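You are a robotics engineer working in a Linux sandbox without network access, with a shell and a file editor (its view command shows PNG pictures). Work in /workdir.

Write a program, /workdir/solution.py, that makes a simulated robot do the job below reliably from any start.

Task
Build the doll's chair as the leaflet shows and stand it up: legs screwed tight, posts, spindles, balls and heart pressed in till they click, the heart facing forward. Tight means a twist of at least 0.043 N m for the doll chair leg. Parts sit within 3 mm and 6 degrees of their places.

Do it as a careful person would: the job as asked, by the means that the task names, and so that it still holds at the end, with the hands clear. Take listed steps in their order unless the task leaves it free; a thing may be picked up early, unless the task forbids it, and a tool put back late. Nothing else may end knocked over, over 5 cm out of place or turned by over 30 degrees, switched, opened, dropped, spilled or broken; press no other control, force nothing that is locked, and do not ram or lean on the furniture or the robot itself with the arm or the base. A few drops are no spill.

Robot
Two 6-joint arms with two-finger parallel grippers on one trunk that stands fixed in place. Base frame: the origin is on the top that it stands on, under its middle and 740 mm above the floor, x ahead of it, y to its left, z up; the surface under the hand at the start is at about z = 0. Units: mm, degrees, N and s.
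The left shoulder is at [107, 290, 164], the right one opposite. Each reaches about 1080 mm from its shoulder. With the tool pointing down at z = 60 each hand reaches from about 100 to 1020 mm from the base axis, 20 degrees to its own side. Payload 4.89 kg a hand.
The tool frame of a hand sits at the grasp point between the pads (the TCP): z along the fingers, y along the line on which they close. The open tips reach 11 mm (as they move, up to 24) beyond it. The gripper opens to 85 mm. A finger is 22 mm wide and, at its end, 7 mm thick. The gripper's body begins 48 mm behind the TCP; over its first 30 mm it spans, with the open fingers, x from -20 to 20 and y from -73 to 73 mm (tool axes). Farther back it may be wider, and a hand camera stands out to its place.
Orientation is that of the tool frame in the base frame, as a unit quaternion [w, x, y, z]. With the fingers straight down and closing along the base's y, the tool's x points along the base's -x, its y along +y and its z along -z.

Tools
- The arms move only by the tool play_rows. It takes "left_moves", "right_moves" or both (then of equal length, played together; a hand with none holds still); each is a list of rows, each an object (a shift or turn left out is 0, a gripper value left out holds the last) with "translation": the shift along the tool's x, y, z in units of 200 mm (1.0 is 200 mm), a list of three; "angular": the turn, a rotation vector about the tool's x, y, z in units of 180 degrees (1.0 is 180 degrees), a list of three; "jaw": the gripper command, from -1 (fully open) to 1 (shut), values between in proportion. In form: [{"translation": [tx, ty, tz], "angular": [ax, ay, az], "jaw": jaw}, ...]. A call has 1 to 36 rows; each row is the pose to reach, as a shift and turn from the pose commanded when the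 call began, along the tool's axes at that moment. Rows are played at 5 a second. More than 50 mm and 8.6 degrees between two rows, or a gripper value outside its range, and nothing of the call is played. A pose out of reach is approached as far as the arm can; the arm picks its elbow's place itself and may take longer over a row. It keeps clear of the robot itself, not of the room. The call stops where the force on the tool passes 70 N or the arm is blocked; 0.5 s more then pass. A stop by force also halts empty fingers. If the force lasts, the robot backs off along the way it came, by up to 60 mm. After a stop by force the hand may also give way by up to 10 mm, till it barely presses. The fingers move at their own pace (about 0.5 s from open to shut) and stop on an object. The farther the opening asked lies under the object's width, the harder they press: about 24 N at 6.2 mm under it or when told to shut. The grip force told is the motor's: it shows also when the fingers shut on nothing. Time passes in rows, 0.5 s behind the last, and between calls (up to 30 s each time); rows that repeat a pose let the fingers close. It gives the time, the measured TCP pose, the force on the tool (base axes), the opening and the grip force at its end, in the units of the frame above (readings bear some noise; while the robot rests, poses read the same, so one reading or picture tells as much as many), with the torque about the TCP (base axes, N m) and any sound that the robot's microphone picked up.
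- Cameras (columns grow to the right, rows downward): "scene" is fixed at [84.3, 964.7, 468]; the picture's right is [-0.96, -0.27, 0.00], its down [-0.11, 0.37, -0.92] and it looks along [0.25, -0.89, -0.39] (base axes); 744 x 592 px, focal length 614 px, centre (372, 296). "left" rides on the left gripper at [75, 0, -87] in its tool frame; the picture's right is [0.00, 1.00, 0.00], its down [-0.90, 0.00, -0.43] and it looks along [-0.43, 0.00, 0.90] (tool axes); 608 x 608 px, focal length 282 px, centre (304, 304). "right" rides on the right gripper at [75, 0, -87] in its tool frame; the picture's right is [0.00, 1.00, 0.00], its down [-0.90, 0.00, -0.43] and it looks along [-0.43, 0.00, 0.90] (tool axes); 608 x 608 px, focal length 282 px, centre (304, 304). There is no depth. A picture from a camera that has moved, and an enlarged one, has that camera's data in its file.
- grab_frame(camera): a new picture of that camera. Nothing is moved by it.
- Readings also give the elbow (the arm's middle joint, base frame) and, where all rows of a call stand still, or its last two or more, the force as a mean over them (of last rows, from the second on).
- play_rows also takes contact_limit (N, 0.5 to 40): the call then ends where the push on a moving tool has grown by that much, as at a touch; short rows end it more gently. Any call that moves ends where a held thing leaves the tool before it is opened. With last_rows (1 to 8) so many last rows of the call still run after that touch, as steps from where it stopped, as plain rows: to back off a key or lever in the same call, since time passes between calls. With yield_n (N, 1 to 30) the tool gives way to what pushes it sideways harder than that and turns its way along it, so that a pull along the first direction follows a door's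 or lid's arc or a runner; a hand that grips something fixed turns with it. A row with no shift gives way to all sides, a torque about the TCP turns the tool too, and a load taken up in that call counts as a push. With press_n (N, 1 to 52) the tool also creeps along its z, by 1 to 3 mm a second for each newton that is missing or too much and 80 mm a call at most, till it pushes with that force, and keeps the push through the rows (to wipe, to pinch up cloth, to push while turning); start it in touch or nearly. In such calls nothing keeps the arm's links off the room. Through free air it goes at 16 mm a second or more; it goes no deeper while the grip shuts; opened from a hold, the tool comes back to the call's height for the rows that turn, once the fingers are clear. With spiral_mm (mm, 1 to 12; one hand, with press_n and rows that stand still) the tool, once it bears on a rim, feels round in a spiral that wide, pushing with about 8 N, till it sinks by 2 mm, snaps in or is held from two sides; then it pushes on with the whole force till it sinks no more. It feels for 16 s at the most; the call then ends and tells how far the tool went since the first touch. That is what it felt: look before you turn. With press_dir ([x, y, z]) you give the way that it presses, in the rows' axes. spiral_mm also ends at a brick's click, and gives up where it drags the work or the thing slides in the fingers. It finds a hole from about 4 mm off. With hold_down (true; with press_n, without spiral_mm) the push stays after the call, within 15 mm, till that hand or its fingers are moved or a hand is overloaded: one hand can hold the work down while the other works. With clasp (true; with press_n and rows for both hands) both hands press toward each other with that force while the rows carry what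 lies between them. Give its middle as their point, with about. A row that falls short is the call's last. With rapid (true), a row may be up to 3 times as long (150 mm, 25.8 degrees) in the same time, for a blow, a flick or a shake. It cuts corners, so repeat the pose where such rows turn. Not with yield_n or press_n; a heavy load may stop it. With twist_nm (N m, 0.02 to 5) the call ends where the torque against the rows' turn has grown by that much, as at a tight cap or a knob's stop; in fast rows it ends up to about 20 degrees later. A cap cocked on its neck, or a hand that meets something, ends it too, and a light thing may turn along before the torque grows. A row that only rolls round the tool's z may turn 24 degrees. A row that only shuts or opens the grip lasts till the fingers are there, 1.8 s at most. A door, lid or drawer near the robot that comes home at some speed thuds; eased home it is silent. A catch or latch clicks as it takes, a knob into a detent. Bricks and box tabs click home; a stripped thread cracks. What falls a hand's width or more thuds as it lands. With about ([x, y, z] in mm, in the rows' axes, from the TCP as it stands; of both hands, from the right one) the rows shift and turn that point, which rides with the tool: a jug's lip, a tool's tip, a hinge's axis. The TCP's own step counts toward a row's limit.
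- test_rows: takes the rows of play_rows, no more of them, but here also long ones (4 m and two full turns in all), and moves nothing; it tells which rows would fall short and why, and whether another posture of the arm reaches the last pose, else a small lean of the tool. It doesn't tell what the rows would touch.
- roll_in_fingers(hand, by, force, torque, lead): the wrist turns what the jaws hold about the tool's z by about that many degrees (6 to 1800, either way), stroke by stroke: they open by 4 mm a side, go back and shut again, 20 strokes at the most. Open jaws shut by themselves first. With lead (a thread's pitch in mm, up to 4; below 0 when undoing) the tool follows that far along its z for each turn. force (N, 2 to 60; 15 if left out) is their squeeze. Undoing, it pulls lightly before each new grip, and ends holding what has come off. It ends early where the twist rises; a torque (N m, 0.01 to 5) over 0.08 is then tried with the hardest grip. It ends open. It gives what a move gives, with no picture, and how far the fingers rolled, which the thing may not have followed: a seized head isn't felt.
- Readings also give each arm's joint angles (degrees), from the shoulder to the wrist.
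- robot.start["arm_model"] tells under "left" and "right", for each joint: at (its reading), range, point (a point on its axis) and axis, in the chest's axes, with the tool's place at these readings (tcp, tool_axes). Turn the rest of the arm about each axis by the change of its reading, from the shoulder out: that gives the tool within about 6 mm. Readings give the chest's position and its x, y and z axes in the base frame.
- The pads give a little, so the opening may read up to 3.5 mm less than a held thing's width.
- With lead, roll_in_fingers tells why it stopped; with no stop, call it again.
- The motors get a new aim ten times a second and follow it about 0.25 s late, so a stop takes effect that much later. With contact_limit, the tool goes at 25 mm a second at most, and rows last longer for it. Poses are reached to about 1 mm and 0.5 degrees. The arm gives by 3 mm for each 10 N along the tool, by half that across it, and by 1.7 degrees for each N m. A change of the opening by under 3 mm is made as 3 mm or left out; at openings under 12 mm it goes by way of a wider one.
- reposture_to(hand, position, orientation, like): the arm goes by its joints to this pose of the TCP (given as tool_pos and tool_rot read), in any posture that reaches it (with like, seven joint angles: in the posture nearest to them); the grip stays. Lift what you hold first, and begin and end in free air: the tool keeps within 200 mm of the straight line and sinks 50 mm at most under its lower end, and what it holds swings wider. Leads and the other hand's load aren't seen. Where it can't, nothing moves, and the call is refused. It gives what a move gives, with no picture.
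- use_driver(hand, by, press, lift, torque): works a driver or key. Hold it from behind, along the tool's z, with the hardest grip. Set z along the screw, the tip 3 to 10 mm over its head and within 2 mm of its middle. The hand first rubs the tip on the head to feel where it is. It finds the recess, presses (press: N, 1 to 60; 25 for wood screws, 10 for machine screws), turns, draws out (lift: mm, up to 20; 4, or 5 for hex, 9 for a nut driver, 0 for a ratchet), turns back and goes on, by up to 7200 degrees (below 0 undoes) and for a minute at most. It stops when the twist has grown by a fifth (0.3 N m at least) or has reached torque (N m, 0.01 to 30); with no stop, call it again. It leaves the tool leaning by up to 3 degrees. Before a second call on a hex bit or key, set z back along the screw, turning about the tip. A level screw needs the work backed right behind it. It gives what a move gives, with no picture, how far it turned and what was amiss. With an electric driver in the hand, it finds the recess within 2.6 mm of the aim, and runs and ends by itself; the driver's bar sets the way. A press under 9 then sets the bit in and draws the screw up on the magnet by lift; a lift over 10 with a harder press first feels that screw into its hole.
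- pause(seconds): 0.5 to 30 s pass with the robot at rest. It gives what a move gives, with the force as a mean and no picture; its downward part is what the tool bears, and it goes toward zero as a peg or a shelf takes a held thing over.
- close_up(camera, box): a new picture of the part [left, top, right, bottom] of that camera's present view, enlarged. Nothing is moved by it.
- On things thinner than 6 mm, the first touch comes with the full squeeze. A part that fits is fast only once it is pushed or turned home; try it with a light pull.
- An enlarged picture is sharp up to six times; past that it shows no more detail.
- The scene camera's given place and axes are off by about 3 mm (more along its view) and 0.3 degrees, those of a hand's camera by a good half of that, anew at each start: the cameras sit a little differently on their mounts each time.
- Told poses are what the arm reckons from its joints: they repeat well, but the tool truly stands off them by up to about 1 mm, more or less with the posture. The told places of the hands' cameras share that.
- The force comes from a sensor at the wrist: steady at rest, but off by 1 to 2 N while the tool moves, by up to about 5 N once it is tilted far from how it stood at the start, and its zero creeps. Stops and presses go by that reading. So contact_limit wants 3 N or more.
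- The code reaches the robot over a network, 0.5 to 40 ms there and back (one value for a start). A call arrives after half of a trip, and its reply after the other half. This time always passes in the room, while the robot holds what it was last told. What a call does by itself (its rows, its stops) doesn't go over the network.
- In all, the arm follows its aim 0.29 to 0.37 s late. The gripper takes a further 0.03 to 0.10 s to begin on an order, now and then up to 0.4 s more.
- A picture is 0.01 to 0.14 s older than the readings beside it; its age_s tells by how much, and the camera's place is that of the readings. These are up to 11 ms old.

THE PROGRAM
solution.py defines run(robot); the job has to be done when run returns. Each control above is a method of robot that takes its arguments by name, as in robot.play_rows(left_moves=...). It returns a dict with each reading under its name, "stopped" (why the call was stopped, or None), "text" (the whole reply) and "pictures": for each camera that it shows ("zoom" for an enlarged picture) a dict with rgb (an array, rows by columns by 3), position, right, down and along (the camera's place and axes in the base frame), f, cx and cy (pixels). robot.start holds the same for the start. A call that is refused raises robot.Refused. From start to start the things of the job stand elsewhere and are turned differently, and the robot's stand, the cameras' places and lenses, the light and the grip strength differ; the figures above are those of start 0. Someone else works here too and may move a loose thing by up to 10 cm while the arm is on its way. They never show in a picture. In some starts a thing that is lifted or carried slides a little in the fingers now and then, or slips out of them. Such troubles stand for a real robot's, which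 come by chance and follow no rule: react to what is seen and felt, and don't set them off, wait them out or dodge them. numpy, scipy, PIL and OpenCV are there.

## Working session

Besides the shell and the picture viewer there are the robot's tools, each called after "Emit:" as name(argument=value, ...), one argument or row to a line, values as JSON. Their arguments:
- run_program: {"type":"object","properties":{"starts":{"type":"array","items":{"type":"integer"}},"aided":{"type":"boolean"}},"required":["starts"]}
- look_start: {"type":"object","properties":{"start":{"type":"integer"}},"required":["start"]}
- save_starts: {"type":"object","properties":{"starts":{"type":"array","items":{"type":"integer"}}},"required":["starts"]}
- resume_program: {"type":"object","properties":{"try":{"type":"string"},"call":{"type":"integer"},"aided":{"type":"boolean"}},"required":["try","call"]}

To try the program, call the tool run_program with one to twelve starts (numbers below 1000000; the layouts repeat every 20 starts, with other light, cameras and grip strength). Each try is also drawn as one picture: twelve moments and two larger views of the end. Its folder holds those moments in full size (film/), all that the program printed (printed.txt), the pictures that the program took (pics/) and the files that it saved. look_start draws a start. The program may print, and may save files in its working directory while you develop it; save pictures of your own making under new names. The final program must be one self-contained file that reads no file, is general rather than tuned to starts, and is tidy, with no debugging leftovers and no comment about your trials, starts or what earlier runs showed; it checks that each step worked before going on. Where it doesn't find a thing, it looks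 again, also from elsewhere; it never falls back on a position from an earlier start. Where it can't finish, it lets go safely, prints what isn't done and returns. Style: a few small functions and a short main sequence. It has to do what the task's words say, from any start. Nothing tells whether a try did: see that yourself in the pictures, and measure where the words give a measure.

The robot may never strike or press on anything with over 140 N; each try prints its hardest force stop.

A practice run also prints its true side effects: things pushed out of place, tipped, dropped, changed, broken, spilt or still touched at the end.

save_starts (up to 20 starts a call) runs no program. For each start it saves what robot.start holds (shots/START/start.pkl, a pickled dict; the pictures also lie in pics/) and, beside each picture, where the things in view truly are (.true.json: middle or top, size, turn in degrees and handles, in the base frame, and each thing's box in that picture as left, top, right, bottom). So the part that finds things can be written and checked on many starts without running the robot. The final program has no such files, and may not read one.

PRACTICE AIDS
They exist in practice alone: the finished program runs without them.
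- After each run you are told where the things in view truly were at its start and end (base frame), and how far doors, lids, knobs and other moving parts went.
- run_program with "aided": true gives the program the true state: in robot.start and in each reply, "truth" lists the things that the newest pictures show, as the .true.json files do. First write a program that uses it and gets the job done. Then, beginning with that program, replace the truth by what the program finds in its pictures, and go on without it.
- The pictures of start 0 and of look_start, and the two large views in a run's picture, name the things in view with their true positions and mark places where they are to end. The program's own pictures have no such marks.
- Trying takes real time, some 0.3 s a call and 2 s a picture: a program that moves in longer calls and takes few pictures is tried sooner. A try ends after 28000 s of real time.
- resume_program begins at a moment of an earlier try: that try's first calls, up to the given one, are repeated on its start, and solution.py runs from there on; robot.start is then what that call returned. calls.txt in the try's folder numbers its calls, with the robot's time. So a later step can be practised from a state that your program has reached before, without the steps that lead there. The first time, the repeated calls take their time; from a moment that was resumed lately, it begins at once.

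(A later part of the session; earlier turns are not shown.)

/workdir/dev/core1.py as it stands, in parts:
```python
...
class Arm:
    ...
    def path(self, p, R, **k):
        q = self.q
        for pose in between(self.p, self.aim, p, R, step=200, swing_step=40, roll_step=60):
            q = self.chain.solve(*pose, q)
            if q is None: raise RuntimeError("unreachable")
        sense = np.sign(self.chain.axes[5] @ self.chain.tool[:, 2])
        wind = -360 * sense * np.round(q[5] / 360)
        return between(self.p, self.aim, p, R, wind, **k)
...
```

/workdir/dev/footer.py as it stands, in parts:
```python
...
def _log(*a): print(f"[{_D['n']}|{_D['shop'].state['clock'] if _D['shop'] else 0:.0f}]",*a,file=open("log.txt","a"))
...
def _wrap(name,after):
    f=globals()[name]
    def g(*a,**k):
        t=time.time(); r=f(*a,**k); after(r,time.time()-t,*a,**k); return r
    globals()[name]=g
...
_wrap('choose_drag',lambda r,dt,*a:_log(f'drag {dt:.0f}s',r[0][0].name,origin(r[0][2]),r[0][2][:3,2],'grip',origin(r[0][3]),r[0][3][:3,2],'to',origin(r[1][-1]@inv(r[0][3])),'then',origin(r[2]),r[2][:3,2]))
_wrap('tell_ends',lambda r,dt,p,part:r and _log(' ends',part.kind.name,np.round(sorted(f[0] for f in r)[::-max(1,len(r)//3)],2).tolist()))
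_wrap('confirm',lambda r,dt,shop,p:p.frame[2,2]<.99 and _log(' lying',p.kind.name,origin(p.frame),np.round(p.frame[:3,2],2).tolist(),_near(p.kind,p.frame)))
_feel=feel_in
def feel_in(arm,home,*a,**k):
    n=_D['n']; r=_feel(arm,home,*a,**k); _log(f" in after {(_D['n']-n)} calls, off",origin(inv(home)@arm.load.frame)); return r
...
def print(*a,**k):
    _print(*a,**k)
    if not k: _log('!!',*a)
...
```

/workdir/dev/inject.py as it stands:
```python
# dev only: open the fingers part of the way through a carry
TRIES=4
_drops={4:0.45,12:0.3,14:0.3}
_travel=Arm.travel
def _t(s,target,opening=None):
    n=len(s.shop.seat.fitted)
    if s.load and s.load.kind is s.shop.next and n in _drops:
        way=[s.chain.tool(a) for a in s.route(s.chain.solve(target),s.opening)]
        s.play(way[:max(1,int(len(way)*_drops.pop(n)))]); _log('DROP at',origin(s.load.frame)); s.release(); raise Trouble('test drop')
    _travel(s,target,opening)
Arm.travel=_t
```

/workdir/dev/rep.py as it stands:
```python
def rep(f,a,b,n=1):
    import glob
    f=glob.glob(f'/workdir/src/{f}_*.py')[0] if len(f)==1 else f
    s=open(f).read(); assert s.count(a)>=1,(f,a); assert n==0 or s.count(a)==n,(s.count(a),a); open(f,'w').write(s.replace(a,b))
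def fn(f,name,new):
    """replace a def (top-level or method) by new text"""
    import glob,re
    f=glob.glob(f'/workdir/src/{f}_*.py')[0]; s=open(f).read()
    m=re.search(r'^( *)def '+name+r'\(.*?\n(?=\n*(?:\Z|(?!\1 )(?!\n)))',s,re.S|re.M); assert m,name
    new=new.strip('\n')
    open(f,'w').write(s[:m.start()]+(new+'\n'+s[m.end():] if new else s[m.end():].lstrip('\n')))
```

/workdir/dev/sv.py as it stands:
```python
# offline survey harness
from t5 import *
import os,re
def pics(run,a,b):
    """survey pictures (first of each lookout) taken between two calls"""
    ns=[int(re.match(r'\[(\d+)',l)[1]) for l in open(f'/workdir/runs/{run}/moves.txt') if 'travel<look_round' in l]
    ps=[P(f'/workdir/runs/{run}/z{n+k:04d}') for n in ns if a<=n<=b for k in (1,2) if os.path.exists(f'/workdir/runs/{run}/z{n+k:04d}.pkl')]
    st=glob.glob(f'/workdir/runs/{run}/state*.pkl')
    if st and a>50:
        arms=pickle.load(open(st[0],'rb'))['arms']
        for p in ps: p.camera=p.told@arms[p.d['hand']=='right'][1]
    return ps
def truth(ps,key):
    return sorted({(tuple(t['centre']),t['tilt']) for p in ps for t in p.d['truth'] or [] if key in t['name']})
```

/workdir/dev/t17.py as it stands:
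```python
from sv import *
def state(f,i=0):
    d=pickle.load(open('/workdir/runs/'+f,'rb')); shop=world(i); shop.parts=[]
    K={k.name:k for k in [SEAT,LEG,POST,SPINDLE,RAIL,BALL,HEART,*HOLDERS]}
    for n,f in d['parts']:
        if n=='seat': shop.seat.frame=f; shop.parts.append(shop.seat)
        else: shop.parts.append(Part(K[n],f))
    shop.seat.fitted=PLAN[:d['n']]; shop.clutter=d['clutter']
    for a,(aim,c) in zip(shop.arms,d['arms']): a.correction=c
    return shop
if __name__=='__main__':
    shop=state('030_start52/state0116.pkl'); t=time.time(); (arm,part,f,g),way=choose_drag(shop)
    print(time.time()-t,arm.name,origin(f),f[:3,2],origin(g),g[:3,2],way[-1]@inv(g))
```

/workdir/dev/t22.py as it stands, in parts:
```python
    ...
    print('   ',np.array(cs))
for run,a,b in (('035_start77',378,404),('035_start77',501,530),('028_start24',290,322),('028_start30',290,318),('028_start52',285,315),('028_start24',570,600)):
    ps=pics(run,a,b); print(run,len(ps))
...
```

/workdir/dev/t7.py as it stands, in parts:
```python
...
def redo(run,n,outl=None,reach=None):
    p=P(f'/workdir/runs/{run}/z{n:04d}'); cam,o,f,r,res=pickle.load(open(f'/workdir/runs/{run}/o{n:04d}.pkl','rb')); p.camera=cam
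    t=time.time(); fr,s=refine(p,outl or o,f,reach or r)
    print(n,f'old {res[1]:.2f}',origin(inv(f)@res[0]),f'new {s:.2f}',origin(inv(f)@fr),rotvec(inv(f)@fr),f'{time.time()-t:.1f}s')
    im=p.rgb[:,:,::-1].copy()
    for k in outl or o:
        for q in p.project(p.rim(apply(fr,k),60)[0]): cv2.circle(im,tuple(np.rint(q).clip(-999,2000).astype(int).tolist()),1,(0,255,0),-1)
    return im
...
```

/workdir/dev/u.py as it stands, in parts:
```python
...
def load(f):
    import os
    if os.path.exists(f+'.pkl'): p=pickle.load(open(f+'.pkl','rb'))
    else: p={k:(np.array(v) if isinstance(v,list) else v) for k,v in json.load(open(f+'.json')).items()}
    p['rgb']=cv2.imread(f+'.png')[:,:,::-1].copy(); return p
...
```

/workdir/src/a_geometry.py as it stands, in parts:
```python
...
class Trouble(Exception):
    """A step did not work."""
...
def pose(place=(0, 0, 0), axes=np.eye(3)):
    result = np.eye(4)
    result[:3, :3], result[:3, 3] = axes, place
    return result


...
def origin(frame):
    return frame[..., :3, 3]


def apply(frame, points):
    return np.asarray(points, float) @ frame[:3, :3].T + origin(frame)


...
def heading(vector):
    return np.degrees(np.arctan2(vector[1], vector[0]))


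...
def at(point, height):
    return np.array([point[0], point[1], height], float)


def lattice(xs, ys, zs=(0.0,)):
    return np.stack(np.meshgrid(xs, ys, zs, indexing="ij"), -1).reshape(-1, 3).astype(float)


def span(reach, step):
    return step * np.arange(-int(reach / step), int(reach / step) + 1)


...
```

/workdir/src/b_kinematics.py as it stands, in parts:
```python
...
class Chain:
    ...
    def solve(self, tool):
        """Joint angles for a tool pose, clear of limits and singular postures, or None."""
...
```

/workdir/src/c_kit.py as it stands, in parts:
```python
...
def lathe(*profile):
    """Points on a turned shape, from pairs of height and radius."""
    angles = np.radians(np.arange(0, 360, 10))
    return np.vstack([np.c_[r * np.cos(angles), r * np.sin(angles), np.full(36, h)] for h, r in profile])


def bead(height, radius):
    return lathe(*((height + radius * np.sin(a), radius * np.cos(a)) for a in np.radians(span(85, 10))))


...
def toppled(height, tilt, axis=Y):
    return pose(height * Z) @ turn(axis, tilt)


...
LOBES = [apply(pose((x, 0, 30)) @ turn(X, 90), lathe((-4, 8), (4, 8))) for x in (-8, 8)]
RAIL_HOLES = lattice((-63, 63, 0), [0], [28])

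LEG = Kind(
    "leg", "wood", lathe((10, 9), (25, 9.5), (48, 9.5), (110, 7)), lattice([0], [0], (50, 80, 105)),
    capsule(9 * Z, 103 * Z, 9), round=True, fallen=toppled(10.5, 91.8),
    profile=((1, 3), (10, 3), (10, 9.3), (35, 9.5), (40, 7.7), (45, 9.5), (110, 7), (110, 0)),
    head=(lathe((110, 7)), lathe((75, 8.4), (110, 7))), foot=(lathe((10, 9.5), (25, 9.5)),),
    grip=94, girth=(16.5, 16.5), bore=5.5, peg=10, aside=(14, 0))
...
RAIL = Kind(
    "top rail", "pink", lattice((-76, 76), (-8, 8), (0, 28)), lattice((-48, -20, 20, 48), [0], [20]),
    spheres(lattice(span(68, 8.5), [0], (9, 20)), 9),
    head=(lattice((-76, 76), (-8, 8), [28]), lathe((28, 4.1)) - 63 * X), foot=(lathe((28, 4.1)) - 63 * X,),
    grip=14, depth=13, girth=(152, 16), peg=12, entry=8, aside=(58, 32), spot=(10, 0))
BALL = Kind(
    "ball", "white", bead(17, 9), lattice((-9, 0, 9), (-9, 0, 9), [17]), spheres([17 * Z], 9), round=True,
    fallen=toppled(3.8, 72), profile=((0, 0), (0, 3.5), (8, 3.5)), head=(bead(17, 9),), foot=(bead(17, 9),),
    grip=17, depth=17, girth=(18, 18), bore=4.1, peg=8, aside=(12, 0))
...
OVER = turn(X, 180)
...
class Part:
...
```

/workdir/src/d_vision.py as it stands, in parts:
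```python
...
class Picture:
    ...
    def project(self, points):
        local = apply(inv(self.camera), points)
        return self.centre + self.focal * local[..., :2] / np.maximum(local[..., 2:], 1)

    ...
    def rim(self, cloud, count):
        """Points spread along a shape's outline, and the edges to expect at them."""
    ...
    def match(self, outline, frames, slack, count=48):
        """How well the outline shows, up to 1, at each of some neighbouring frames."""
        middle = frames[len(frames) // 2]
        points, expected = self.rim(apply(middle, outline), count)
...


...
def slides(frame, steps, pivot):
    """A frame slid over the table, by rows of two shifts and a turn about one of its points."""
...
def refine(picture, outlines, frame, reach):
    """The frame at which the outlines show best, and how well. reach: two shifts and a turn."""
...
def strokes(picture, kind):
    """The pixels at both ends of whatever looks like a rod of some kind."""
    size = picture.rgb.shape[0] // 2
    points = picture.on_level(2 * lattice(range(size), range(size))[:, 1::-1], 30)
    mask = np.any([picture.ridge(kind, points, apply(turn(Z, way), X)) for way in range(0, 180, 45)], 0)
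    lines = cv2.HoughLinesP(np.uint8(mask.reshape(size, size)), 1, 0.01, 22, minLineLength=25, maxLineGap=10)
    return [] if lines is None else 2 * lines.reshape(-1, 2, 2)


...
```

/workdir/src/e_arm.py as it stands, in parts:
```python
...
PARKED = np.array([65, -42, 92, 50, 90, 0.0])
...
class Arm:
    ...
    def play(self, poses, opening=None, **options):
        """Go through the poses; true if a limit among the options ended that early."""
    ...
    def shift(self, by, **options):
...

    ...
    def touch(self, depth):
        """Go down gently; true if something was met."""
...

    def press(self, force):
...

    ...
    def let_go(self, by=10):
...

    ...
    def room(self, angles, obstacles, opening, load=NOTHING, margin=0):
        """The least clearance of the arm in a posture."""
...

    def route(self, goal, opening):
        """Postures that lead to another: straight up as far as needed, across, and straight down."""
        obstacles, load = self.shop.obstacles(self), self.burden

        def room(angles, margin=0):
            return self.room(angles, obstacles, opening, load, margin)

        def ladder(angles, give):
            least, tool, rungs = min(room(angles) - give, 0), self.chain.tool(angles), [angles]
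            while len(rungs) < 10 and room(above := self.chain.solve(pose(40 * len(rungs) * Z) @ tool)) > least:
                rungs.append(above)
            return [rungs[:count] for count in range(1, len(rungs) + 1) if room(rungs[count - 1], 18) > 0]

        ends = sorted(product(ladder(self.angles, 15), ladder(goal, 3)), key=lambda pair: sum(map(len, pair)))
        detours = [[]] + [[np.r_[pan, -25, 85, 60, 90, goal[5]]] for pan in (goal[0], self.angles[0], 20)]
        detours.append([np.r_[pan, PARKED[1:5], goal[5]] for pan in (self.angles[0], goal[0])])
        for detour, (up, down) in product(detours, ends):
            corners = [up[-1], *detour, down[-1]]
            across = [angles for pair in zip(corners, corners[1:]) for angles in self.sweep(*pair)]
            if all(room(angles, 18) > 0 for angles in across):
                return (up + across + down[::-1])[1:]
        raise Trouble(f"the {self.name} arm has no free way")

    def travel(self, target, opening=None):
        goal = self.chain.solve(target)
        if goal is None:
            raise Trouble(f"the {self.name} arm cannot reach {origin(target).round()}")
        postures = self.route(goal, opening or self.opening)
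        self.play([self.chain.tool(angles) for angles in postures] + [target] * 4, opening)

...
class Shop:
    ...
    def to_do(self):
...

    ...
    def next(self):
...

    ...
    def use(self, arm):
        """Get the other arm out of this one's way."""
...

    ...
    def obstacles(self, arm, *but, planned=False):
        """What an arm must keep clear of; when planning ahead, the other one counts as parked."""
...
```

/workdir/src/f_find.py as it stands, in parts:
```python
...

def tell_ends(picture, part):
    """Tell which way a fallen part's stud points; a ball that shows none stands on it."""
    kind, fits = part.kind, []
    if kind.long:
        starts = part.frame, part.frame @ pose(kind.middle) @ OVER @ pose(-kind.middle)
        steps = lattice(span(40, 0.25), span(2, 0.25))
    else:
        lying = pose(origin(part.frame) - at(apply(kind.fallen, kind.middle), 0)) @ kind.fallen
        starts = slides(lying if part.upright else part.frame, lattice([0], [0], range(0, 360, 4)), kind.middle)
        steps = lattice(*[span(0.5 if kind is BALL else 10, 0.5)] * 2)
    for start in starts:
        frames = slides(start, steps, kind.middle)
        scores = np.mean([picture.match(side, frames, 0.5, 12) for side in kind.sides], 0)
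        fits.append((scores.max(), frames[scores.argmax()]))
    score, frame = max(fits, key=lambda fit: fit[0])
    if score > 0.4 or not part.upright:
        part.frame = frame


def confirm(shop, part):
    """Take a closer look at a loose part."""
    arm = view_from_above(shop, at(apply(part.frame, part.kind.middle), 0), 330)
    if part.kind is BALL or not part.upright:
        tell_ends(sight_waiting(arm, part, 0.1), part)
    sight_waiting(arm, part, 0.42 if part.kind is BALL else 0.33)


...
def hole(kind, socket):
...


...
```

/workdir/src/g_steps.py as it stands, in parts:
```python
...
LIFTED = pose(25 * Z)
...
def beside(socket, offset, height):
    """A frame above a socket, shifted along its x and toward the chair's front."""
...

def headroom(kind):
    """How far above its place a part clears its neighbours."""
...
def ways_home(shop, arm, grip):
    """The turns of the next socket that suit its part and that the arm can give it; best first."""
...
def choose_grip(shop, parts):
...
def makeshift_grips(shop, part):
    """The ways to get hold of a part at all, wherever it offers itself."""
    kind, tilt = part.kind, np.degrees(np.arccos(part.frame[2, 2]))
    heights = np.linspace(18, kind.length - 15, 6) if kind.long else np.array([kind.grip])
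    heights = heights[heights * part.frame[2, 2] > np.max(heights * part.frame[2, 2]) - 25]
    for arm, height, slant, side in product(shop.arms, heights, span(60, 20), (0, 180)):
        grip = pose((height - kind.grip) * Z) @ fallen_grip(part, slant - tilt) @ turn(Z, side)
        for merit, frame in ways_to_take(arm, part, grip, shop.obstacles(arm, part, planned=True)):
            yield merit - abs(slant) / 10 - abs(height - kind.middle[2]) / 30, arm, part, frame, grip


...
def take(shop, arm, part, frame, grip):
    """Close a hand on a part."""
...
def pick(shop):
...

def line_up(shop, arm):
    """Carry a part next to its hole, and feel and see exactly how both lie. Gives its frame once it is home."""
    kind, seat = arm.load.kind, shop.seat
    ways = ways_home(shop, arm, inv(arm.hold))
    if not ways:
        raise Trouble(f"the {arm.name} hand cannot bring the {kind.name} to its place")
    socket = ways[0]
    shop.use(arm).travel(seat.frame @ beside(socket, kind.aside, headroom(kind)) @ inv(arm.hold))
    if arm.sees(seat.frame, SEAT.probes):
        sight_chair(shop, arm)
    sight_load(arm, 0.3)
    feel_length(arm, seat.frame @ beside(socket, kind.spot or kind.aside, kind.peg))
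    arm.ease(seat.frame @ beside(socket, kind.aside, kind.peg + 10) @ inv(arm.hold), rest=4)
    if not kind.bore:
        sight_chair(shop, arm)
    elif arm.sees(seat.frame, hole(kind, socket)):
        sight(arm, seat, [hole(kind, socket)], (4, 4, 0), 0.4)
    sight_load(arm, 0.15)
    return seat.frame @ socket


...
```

View /workdir/dev/m.jpg

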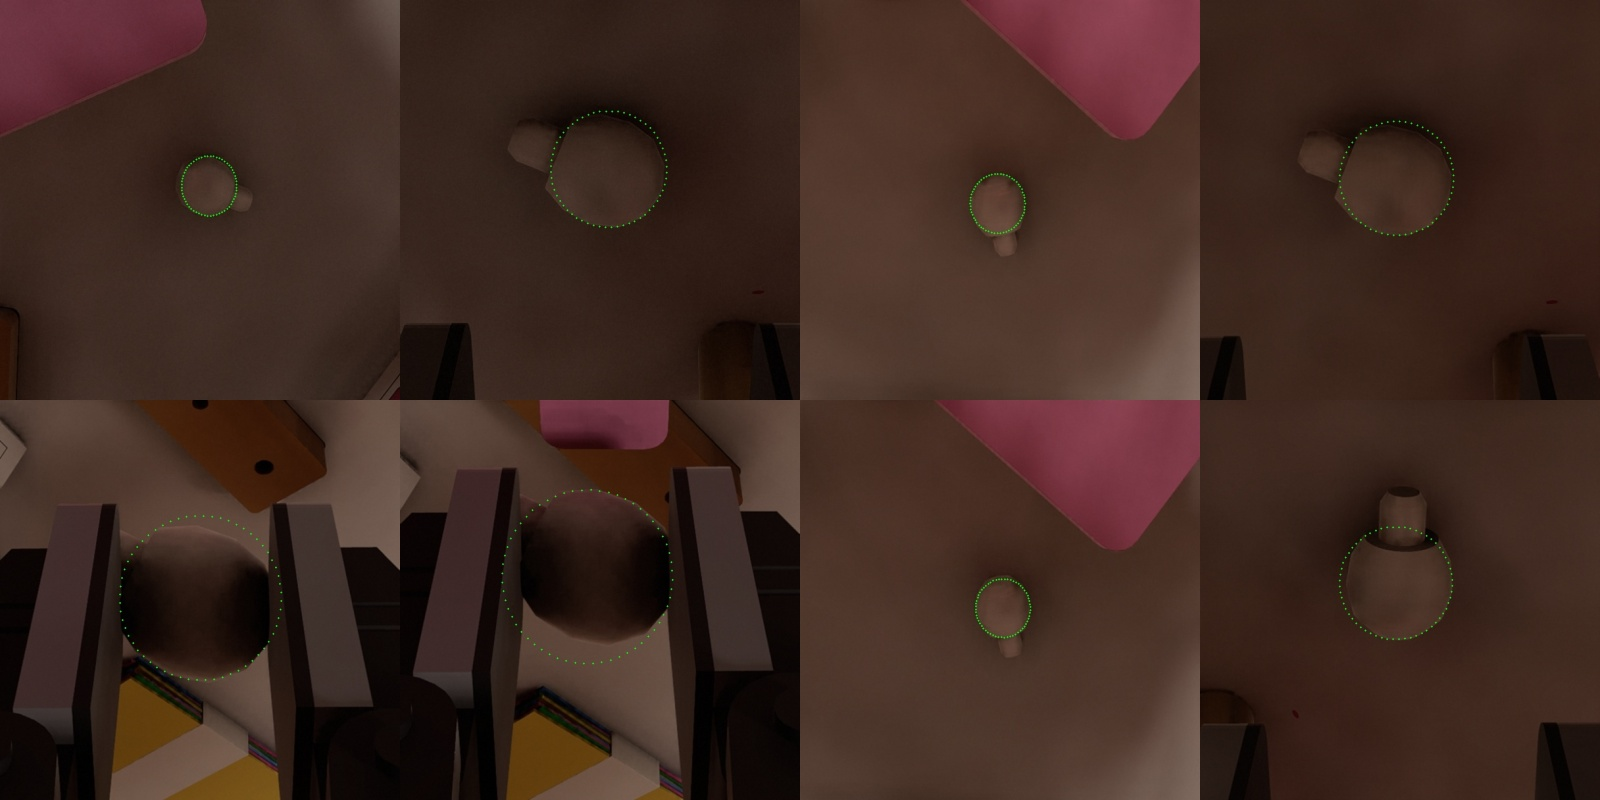

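```bash
cd /workdir/dev && cat > t23.py <<'EOF'
from sv import *
B=np.vstack([bead(17,9),lathe((8,5.8))])
BALL.head=(B,); BALL.fallen=toppled(5.5,79)
def test(p,f,prof,r):
    BALL.profile=prof; kind=BALL; fits=[]
    lying = pose(at(apply(f,kind.middle),0) - at(apply(kind.fallen, kind.middle), 0)) @ kind.fallen
    for start in slides(lying, lattice([0], [0], range(0, 360, 4)), kind.middle):
        frames = slides(start, lattice(*[span(r, 0.5)] * 2), kind.middle)
        a = np.mean([p.match(side, frames, 0.5, 12) for side in kind.sides], 0); b=p.match(B,frames,0.5)
        k=(a+b).argmax(); fits.append((a[k]+b[k],a[k],b[k], frames[k]))
    return max(fits,key=lambda x:x[0])
prof=((0,0),(0,2.5),(1.5,3.5),(8,3.5),(8,5.8))
for run,ns in (('038_start77',(431,490,541,572,429,50)),('037_start77',(50,54,128)),('035_start77',(67,71))):
    for n in ns:
        if not os.path.exists(f'/workdir/runs/{run}/o{n:04d}.pkl'): continue
        p=P(f'/workdir/runs/{run}/z{n:04d}'); p.camera,o,f,reach,r=pickle.load(open(f'/workdir/runs/{run}/o{n:04d}.pkl','rb'))
        out=[]
        for pr,rr in ((prof,2.5),(((0,0),(0,3.5),(8,3.5)),2.5)):
            s=test(p,r[0],pr,rr); out+=[np.array(s[1:3]),apply(s[3],13*Z),round(heading(s[3][:,2]))]
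        print(n,round(r[1],2),*out,[t for t in truth([p],'ball')])
EOF
python3 t23.py; cat > t20.py <<'EOF'
from t17 import *
shop=state('038_start77/state0083.pkl',17); shop.state['left_joint angles']=np.insert(PARKED,2,0)
arm,part,f,g=choose_grip(shop,shop.parts); print(arm.name)
tool=LIFTED@f@g; q=arm.chain.solve(tool); shop.state[arm.name+'_joint angles']=np.insert(q,2,0)
arm.load,arm.hold=part,inv(g); obs=shop.obstacles(arm)
for w in ways_home(shop,arm,g):
    t=shop.seat.frame@beside(w,part.kind.aside,headroom(part.kind))@g
    print(heading(w[:,0]),arm.chain.solve(t),[round(arm.room(arm.chain.solve(pose(40*k*Z)@t),obs,12,arm.burden,18),1) for k in range(8)])
    try: arm.route(arm.chain.solve(t),12); print('ok')
    except Trouble as e: print(e)
EOF
python3 t20.py
```

```text
431 0.37 [0.47 0.38] [441.14  -0.08   7.98] -168 [0.43 0.33] [441.69  -1.12   7.98] -160 [((202.0, 369.0, 13.0), 0), ((440.0, 1.0, 8.0), 79)]
490 0.4 [0.33 0.5 ] [441.86   1.75   7.98] -168 [0.31 0.52] [441.92   1.45   7.98] -172 [((237.0, 1.0, 271.0), 0), ((442.0, 1.0, 8.0), 79)]
541 0.42 [0.33 0.57] [439.84   5.93   7.98] -168 [0.27 0.54] [439.88   5.69   7.98] -172 [((236.0, 0.0, 271.0), 0), ((439.0, 6.0, 8.0), 79)]
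572 0.42 [0.25 0.57] [439.7    5.75   7.98] -168 [0.37 0.4 ] [440.24   5.59   7.98] -172 [((236.0, 0.0, 271.0), 0), ((439.0, 6.0, 8.0), 79)]
50 0.71 [0.14 0.46] [205.66 370.9    7.98] -132 [0.04 0.5 ] [200.94 371.32   7.98] -52 [((202.0, 369.0, 13.0), 0), ((470.0, -7.0, 13.0), 0)]
50 0.74 [0.14 0.44] [200.79 365.68   7.98] 44 [0.03 0.53] [200.42 369.97   7.98] -32 [((202.0, 369.0, 13.0), 0), ((470.0, -7.0, 13.0), 0)]
54 0.85 [0.11 0.58] [467.42  -7.63   7.98] 16 [0.02 0.59] [468.12  -8.85   7.98] 44 [((202.0, 369.0, 13.0), 0), ((470.0, -7.0, 13.0), 0)]
128 0.81 [0.11 0.57] [468.01 -10.18   7.98] 36 [0.08 0.55] [468.    -6.21   7.98] -32 [((202.0, 369.0, 13.0), 0), ((470.0, -7.0, 13.0), 0)]
67 0.4 [0.11 0.  ] [319.53 102.2    7.98] -128 [ 0.24 -0.02] [321.52  91.12   7.98] 132 [((202.0, 369.0, 13.0), 0), ((470.0, -7.0, 13.0), 0)]
left
150.0 [  24.68   13.42   78.67   26.79   47.69 -162.8 ] [np.float64(80.9), np.float64(211.7), np.float64(335.0), np.float64(375.0), np.float64(415.0), np.float64(141.1), np.float64(111.8), -inf]
ok
-149.99999999999997 [ 11.45 -31.08 130.69 105.18  18.09 -84.14] [np.float64(61.3), np.float64(240.5), np.float64(248.5), np.float64(256.3), np.float64(264.3), np.float64(272.3), np.float64(280.3), np.float64(288.3)]
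ok
-90.00000000000001 [ 60.43 -19.42 137.91 189.33 109.74   6.69] [np.float64(112.9), np.float64(118.1), np.float64(123.2), np.float64(128.4), np.float64(133.5), np.float64(138.7), np.float64(143.8), np.float64(149.2)]
ok
```

```bash
cd /workdir/dev && sed -i 's/^arm,part,f,g=choose_grip(shop,shop.parts)/arm,part,f,g=[o for o in grips(shop,shop.parts,[-24]) if o[1].name=="right"][0][1:]/; s/\[round(arm.room(\(.*\),1) for k/[int(max(-99,arm.room(\1)) for k/' t20.py && python3 t20.py
```

```text
right
-90.00000000000001 [ 76.37  13.85  79.66  40.06 148.74 147.65] [14, 2, -13, -15, -16, -17, -39, -99]
ok
-30.00000000000003 [ 73.03 -12.49 132.29 181.62 139.13  22.05] [9, 9, 9, 9, 9, 9, 8, 8]
ok
```

```bash
cd /workdir/dev && cat > e.py <<'EOF'
from rep import *
rep('e','''    def route(self, goal, opening):
        """Postures that lead to another: straight up as far as needed, across, and straight down."""
        obstacles, load = self.shop.obstacles(self), self.burden
''','''    def route(self, target, opening):
        """Postures that lead to a pose: straight up as far as needed, across, and straight down; or none."""
        goal, obstacles, load = self.chain.solve(target), self.shop.obstacles(self), self.burden
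        if goal is None:
            return []
''')
rep('e','''        raise Trouble(f"the {self.name} arm has no free way")
''','''        return []
''')
fn('e','travel','''    def travel(self, target, opening=None):
        postures = self.route(target, opening or self.opening)
        if not postures:
            raise Trouble(f"the {self.name} arm has no free way to {origin(target).round()}")
        self.play([self.chain.tool(angles) for angles in postures] + [target] * 4, opening)
''')
rep('g','''def line_up(shop, arm):
    """Carry a part next to its hole, and feel and see exactly how both lie. Gives its frame once it is home."""
    kind, seat = arm.load.kind, shop.seat
    ways = ways_home(shop, arm, inv(arm.hold))
    if not ways:
        raise Trouble(f"the {arm.name} hand cannot bring the {kind.name} to its place")
    socket = ways[0]
    shop.use(arm).travel(seat.frame @ beside(socket, kind.aside, headroom(kind)) @ inv(arm.hold))
''','''def carry(shop, arm):
    """Bring a part over the chair. Gives its socket, turned as the part is."""
    kind = arm.load.kind
    for socket in ways_home(shop, arm, inv(arm.hold)):
        above = shop.seat.frame @ beside(socket, kind.aside, headroom(kind)) @ inv(arm.hold)
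        if shop.use(arm).route(above, arm.opening):
            arm.travel(above)
            return socket
    raise Trouble(f"the {arm.name} hand cannot bring the {kind.name} to its place")


def line_up(shop, arm, socket):
    """Feel and see exactly how a part and its hole lie. Gives its frame once it is home."""
    kind, seat = arm.load.kind, shop.seat
''')
fn('g','fit','''def regrip(shop):
    """Take the part that is begun, from above."""
    part = shop.begun
    home = part.frame = shop.seat.frame @ shop.to_do[0][1]
    choice, shop.begun = choose_grip(shop, [part]), None
    arm = take(shop, *choice)
    arm.shift(at(origin(home - part.frame), 0), step=3)
    shop.begun = part
    return arm, home


def begin(shop):
    """Set the next part into its hole. A hand that holds it aslant would tilt it by pressing, and grips anew."""
    arm = next((arm for arm in shop.arms if arm.load), None) or pick(shop)
    home = line_up(shop, arm, carry(shop, arm))
    feel_in(arm, home)
    shop.begun = arm.load
    if arm.hold[2, 2] > -0.85:
        arm.touch(8)
        arm.let_go()
        return regrip(shop)
    return arm, home


def fit(shop):
    """Fit the next part of the plan, or go on with one that is begun."""
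    arm, home = regrip(shop) if shop.begun else begin(shop)
    try:
        {LEG: screw, RAIL: seat_rail}.get(shop.next, press_home)(shop, arm, home)
        shop.parts.remove(shop.begun)
        shop.seat.fitted.append(shop.to_do[0])
        shop.begun = None
    finally:
        arm.press(1)
        arm.let_go()
''')
rep('g','''    for arm, height, slant, side in product(shop.arms, heights, span(60, 20), (0, 180)):''',
'''    sides = (0, 180, -40, 40, 140, 220) if kind is BALL else (0, 180)
    for arm, height, slant, side in product(shop.arms, heights, span(60, 20), sides):''')
rep('c','''    fallen=toppled(3.8, 72), profile=((0, 0), (0, 3.5), (8, 3.5)), head=(bead(17, 9),), foot=(bead(17, 9),),''',
'''    fallen=toppled(5.5, 79), profile=((0, 0), (0, 2.5), (1.5, 3.5), (8, 3.5), (8, 5.8)), head=(BEAD,), foot=(BEAD,),''')
rep('c','''"ball", "white", bead(17, 9),''','''"ball", "white", BEAD,''')
fn('c','bead','')
rep('c','''RAIL_HOLES =''','''BEAD = lathe((8, 5.8), *((17 + 9 * np.sin(angle), 9 * np.cos(angle)) for angle in np.radians(range(-30, 90, 10))))
RAIL_HOLES =''')
fn('f','tell_ends','''def tell_ends(picture, part):
    """Tell which way a fallen part's stud points; a ball that shows none stands on it."""
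    kind, fits = part.kind, []
    place = at(apply(part.frame, kind.middle), 0)
    if kind.long:
        starts = part.frame, part.frame @ pose(kind.middle) @ OVER @ pose(-kind.middle)
        steps = lattice(span(40, 0.25), span(2, 0.25))
    else:
        lying = pose(place - at(apply(kind.fallen, kind.middle), 0)) @ kind.fallen if part.upright else part.frame
        starts = slides(lying, lattice([0], [0], range(0, 360, 4)), kind.middle)
        steps = lattice(*[span(2.5 if kind is BALL else 10, 0.5)] * 2)
    for start in starts:
        frames = slides(start, steps, kind.middle)
        scores = np.mean([picture.match(side, frames, 0.5, 12) for side in kind.sides], 0)
        scores += picture.match(BEAD, frames, 0.5) if kind is BALL else 0
        fits.append((scores.max(), frames[scores.argmax()]))
    if kind is BALL:
        standing, score = refine(picture, kind.head, pose(place), (2, 2, 0))
        fits.append((score + 0.12, standing))
    part.frame = max(fits, key=lambda fit: fit[0])[1]
''')
rep('f','''0.42 if part.kind is BALL else 0.33''','''0.42 if part.kind is BALL and part.upright else 0.33''')
rep('footer.py',"""_wrap('tell_ends',lambda r,dt,p,part:r and _log(' ends',part.kind.name,np.round(sorted(f[0] for f in r)[::-max(1,len(r)//3)],2).tolist()))
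""","")
EOF
python3 e.py; cat > t23.py <<'EOF'
from sv import *
print(BALL.middle)
for run,ns in (('038_start77',(431,490,541,572,50)),('037_start77',(50,54,128))):
    for n in ns:
        p=P(f'/workdir/runs/{run}/z{n:04d}'); p.camera,o,f,reach,r=pickle.load(open(f'/workdir/runs/{run}/o{n:04d}.pkl','rb'))
        part=Part(BALL,refine(p,BALL.head,f,reach)[0]); tell_ends(p,part); g,s=refine(p,BALL.head,part.frame,reach)
        print(n,part.upright,apply(part.frame,13*Z),round(heading(g[:,2])),apply(g,13*Z),round(s,2),min(truth([p],'ball'),key=lambda t:norm(t[0]-origin(g))))
        if n==572:
            p=P(f'/workdir/runs/{run}/z0577'); p.camera=pickle.load(open(f'/workdir/runs/{run}/o0577.pkl','rb'))[0]
            g,s=refine(p,BALL.head,g,reach); print(apply(g,13*Z),s)
            im=(p.rgb[:,:,::-1]*2.2).clip(0,255).astype(np.uint8)
            for o in [BEAD]+BALL.sides:
                for q in p.project(p.rim(apply(g,o),60 if o is BEAD else 8)[0]): cv2.circle(im,tuple(np.rint(q).astype(int).tolist()),1,(0,255,0),-1)
            cv2.imwrite('m.jpg',im[80:420,140:480])
EOF
python3 t23.py
```

```text
[ 0.    0.   16.93]
431 False [441.07  -0.09   7.98] -168 [440.76   0.05   7.98] 0.52 ((440.0, 1.0, 8.0), 79)
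490 False [441.8    1.74   7.98] -168 [441.6    1.52   7.98] 0.55 ((442.0, 1.0, 8.0), 79)
541 False [439.77   5.91   7.98] -168 [439.58   5.8    7.98] 0.59 ((439.0, 6.0, 8.0), 79)
572 False [439.63   5.74   7.98] -168 [439.59   5.62   7.98] 0.56 ((439.0, 6.0, 8.0), 79)
[439.66   5.78   7.98] 0.35411191565194133
50 True [202.66 368.35  13.  ] 0 [202.66 368.35  13.  ] 0.72 ((202.0, 369.0, 13.0), 0)
50 True [202.9  368.44  13.  ] 0 [202.9  368.44  13.  ] 0.74 ((202.0, 369.0, 13.0), 0)
54 True [470.25  -6.8   13.  ] 0 [470.25  -6.8   13.  ] 0.85 ((470.0, -7.0, 13.0), 0)
128 True [470.49  -7.76  13.  ] 0 [470.49  -7.76  13.  ] 0.81 ((470.0, -7.0, 13.0), 0)
```

View /workdir/dev/m.jpg

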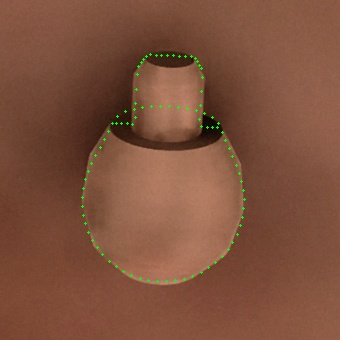

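```bash
cd /workdir/dev && sed -i 's/^_drops=.*/_drops={12:0.3,14:0.3}/; s/^TRIES=.*/TRIES=3/; s/s.route(s.chain.solve(target),s.opening)/s.route(target,s.opening)/' inject.py && ./mk runs/028_start77/state0518.pkl
```

```text
1689 solution.py
```

Emit:
resume_program(
  try="028_start77",
  call=518,
  aided=true,
)

```text
start 77: the program ran to its end; ended at 1634 s after 338 calls; force stops 0; side effects: none; picture: runs/039_start77/film.png
truly, at the start (base frame, mm): doll chair seat middle [359.0, 68.0, 9.0], turned 92.0 degrees; chair top rail middle [167.0, 38.0, 14.0], turned -155.0 degrees; doll chair leg middle [163.0, 279.0, 65.0], turned -77.0 degrees; doll chair leg middle [176.0, 221.0, 65.0], turned -77.0 degrees; doll chair leg middle [222.0, 293.0, 65.0], turned -77.0 degrees; doll chair leg middle [235.0, 234.0, 65.0], turned -77.0 degrees; chair back post middle [399.0, -113.0, 81.0], turned 114.0 degrees; chair back post middle [436.0, -195.0, 81.0], turned 114.0 degrees; chair spindle middle [417.0, -154.0, 79.0], turned 114.0 degrees; chair spindle middle [344.0, -113.0, 79.0], turned 114.0 degrees; chair spindle middle [363.0, -154.0, 79.0], turned 114.0 degrees; chair spindle middle [381.0, -195.0, 79.0], turned 114.0 degrees; chair spindle middle [399.0, -236.0, 79.0], turned 114.0 degrees; chair ball finial middle [202.0, 369.0, 13.0], turned -97.0 degrees; chair ball finial middle [470.0, -7.0, 13.0], turned -52.0 degrees; wooden heart middle [369.0, 176.0, 19.0], turned -157.0 degrees
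truly, at the end (base frame, mm): doll chair seat middle [322.0, 15.0, 109.0], turned 49.0 degrees; chair top rail middle [281.0, 51.0, 252.0], turned -130.0 degrees; doll chair leg middle [335.0, 76.0, 55.0], turned -130.0 degrees; doll chair leg middle [322.0, -59.0, 55.0], turned -130.0 degrees; doll chair leg middle [263.0, -8.0, 55.0], turned -115.0 degrees; chair back post middle [239.0, 3.0, 179.0], turned 96.0 degrees; chair back post middle [321.0, 98.0, 179.0], turned 51.0 degrees; chair spindle middle [253.0, 19.0, 177.0], turned 166.0 degrees; chair spindle middle [307.0, 82.0, 177.0], turned -159.0 degrees; chair spindle middle [294.0, 66.0, 177.0], turned -142.0 degrees; chair spindle middle [280.0, 50.0, 177.0], turned -159.0 degrees; chair spindle middle [266.0, 35.0, 177.0], turned -160.0 degrees; chair ball finial middle [240.0, 3.0, 271.0], turned 34.0 degrees; wooden heart middle [369.0, 176.0, 19.0], turned -157.0 degrees
Trouble: test drop.
Trouble: the ball is not where it was.
Trouble: no hand can get at a ball.
Trouble: no hand can get at a ball.
Trouble: no hand can get at a ball.
Stopped: 3 tries in a row failed. Not done: ball, heart.
```

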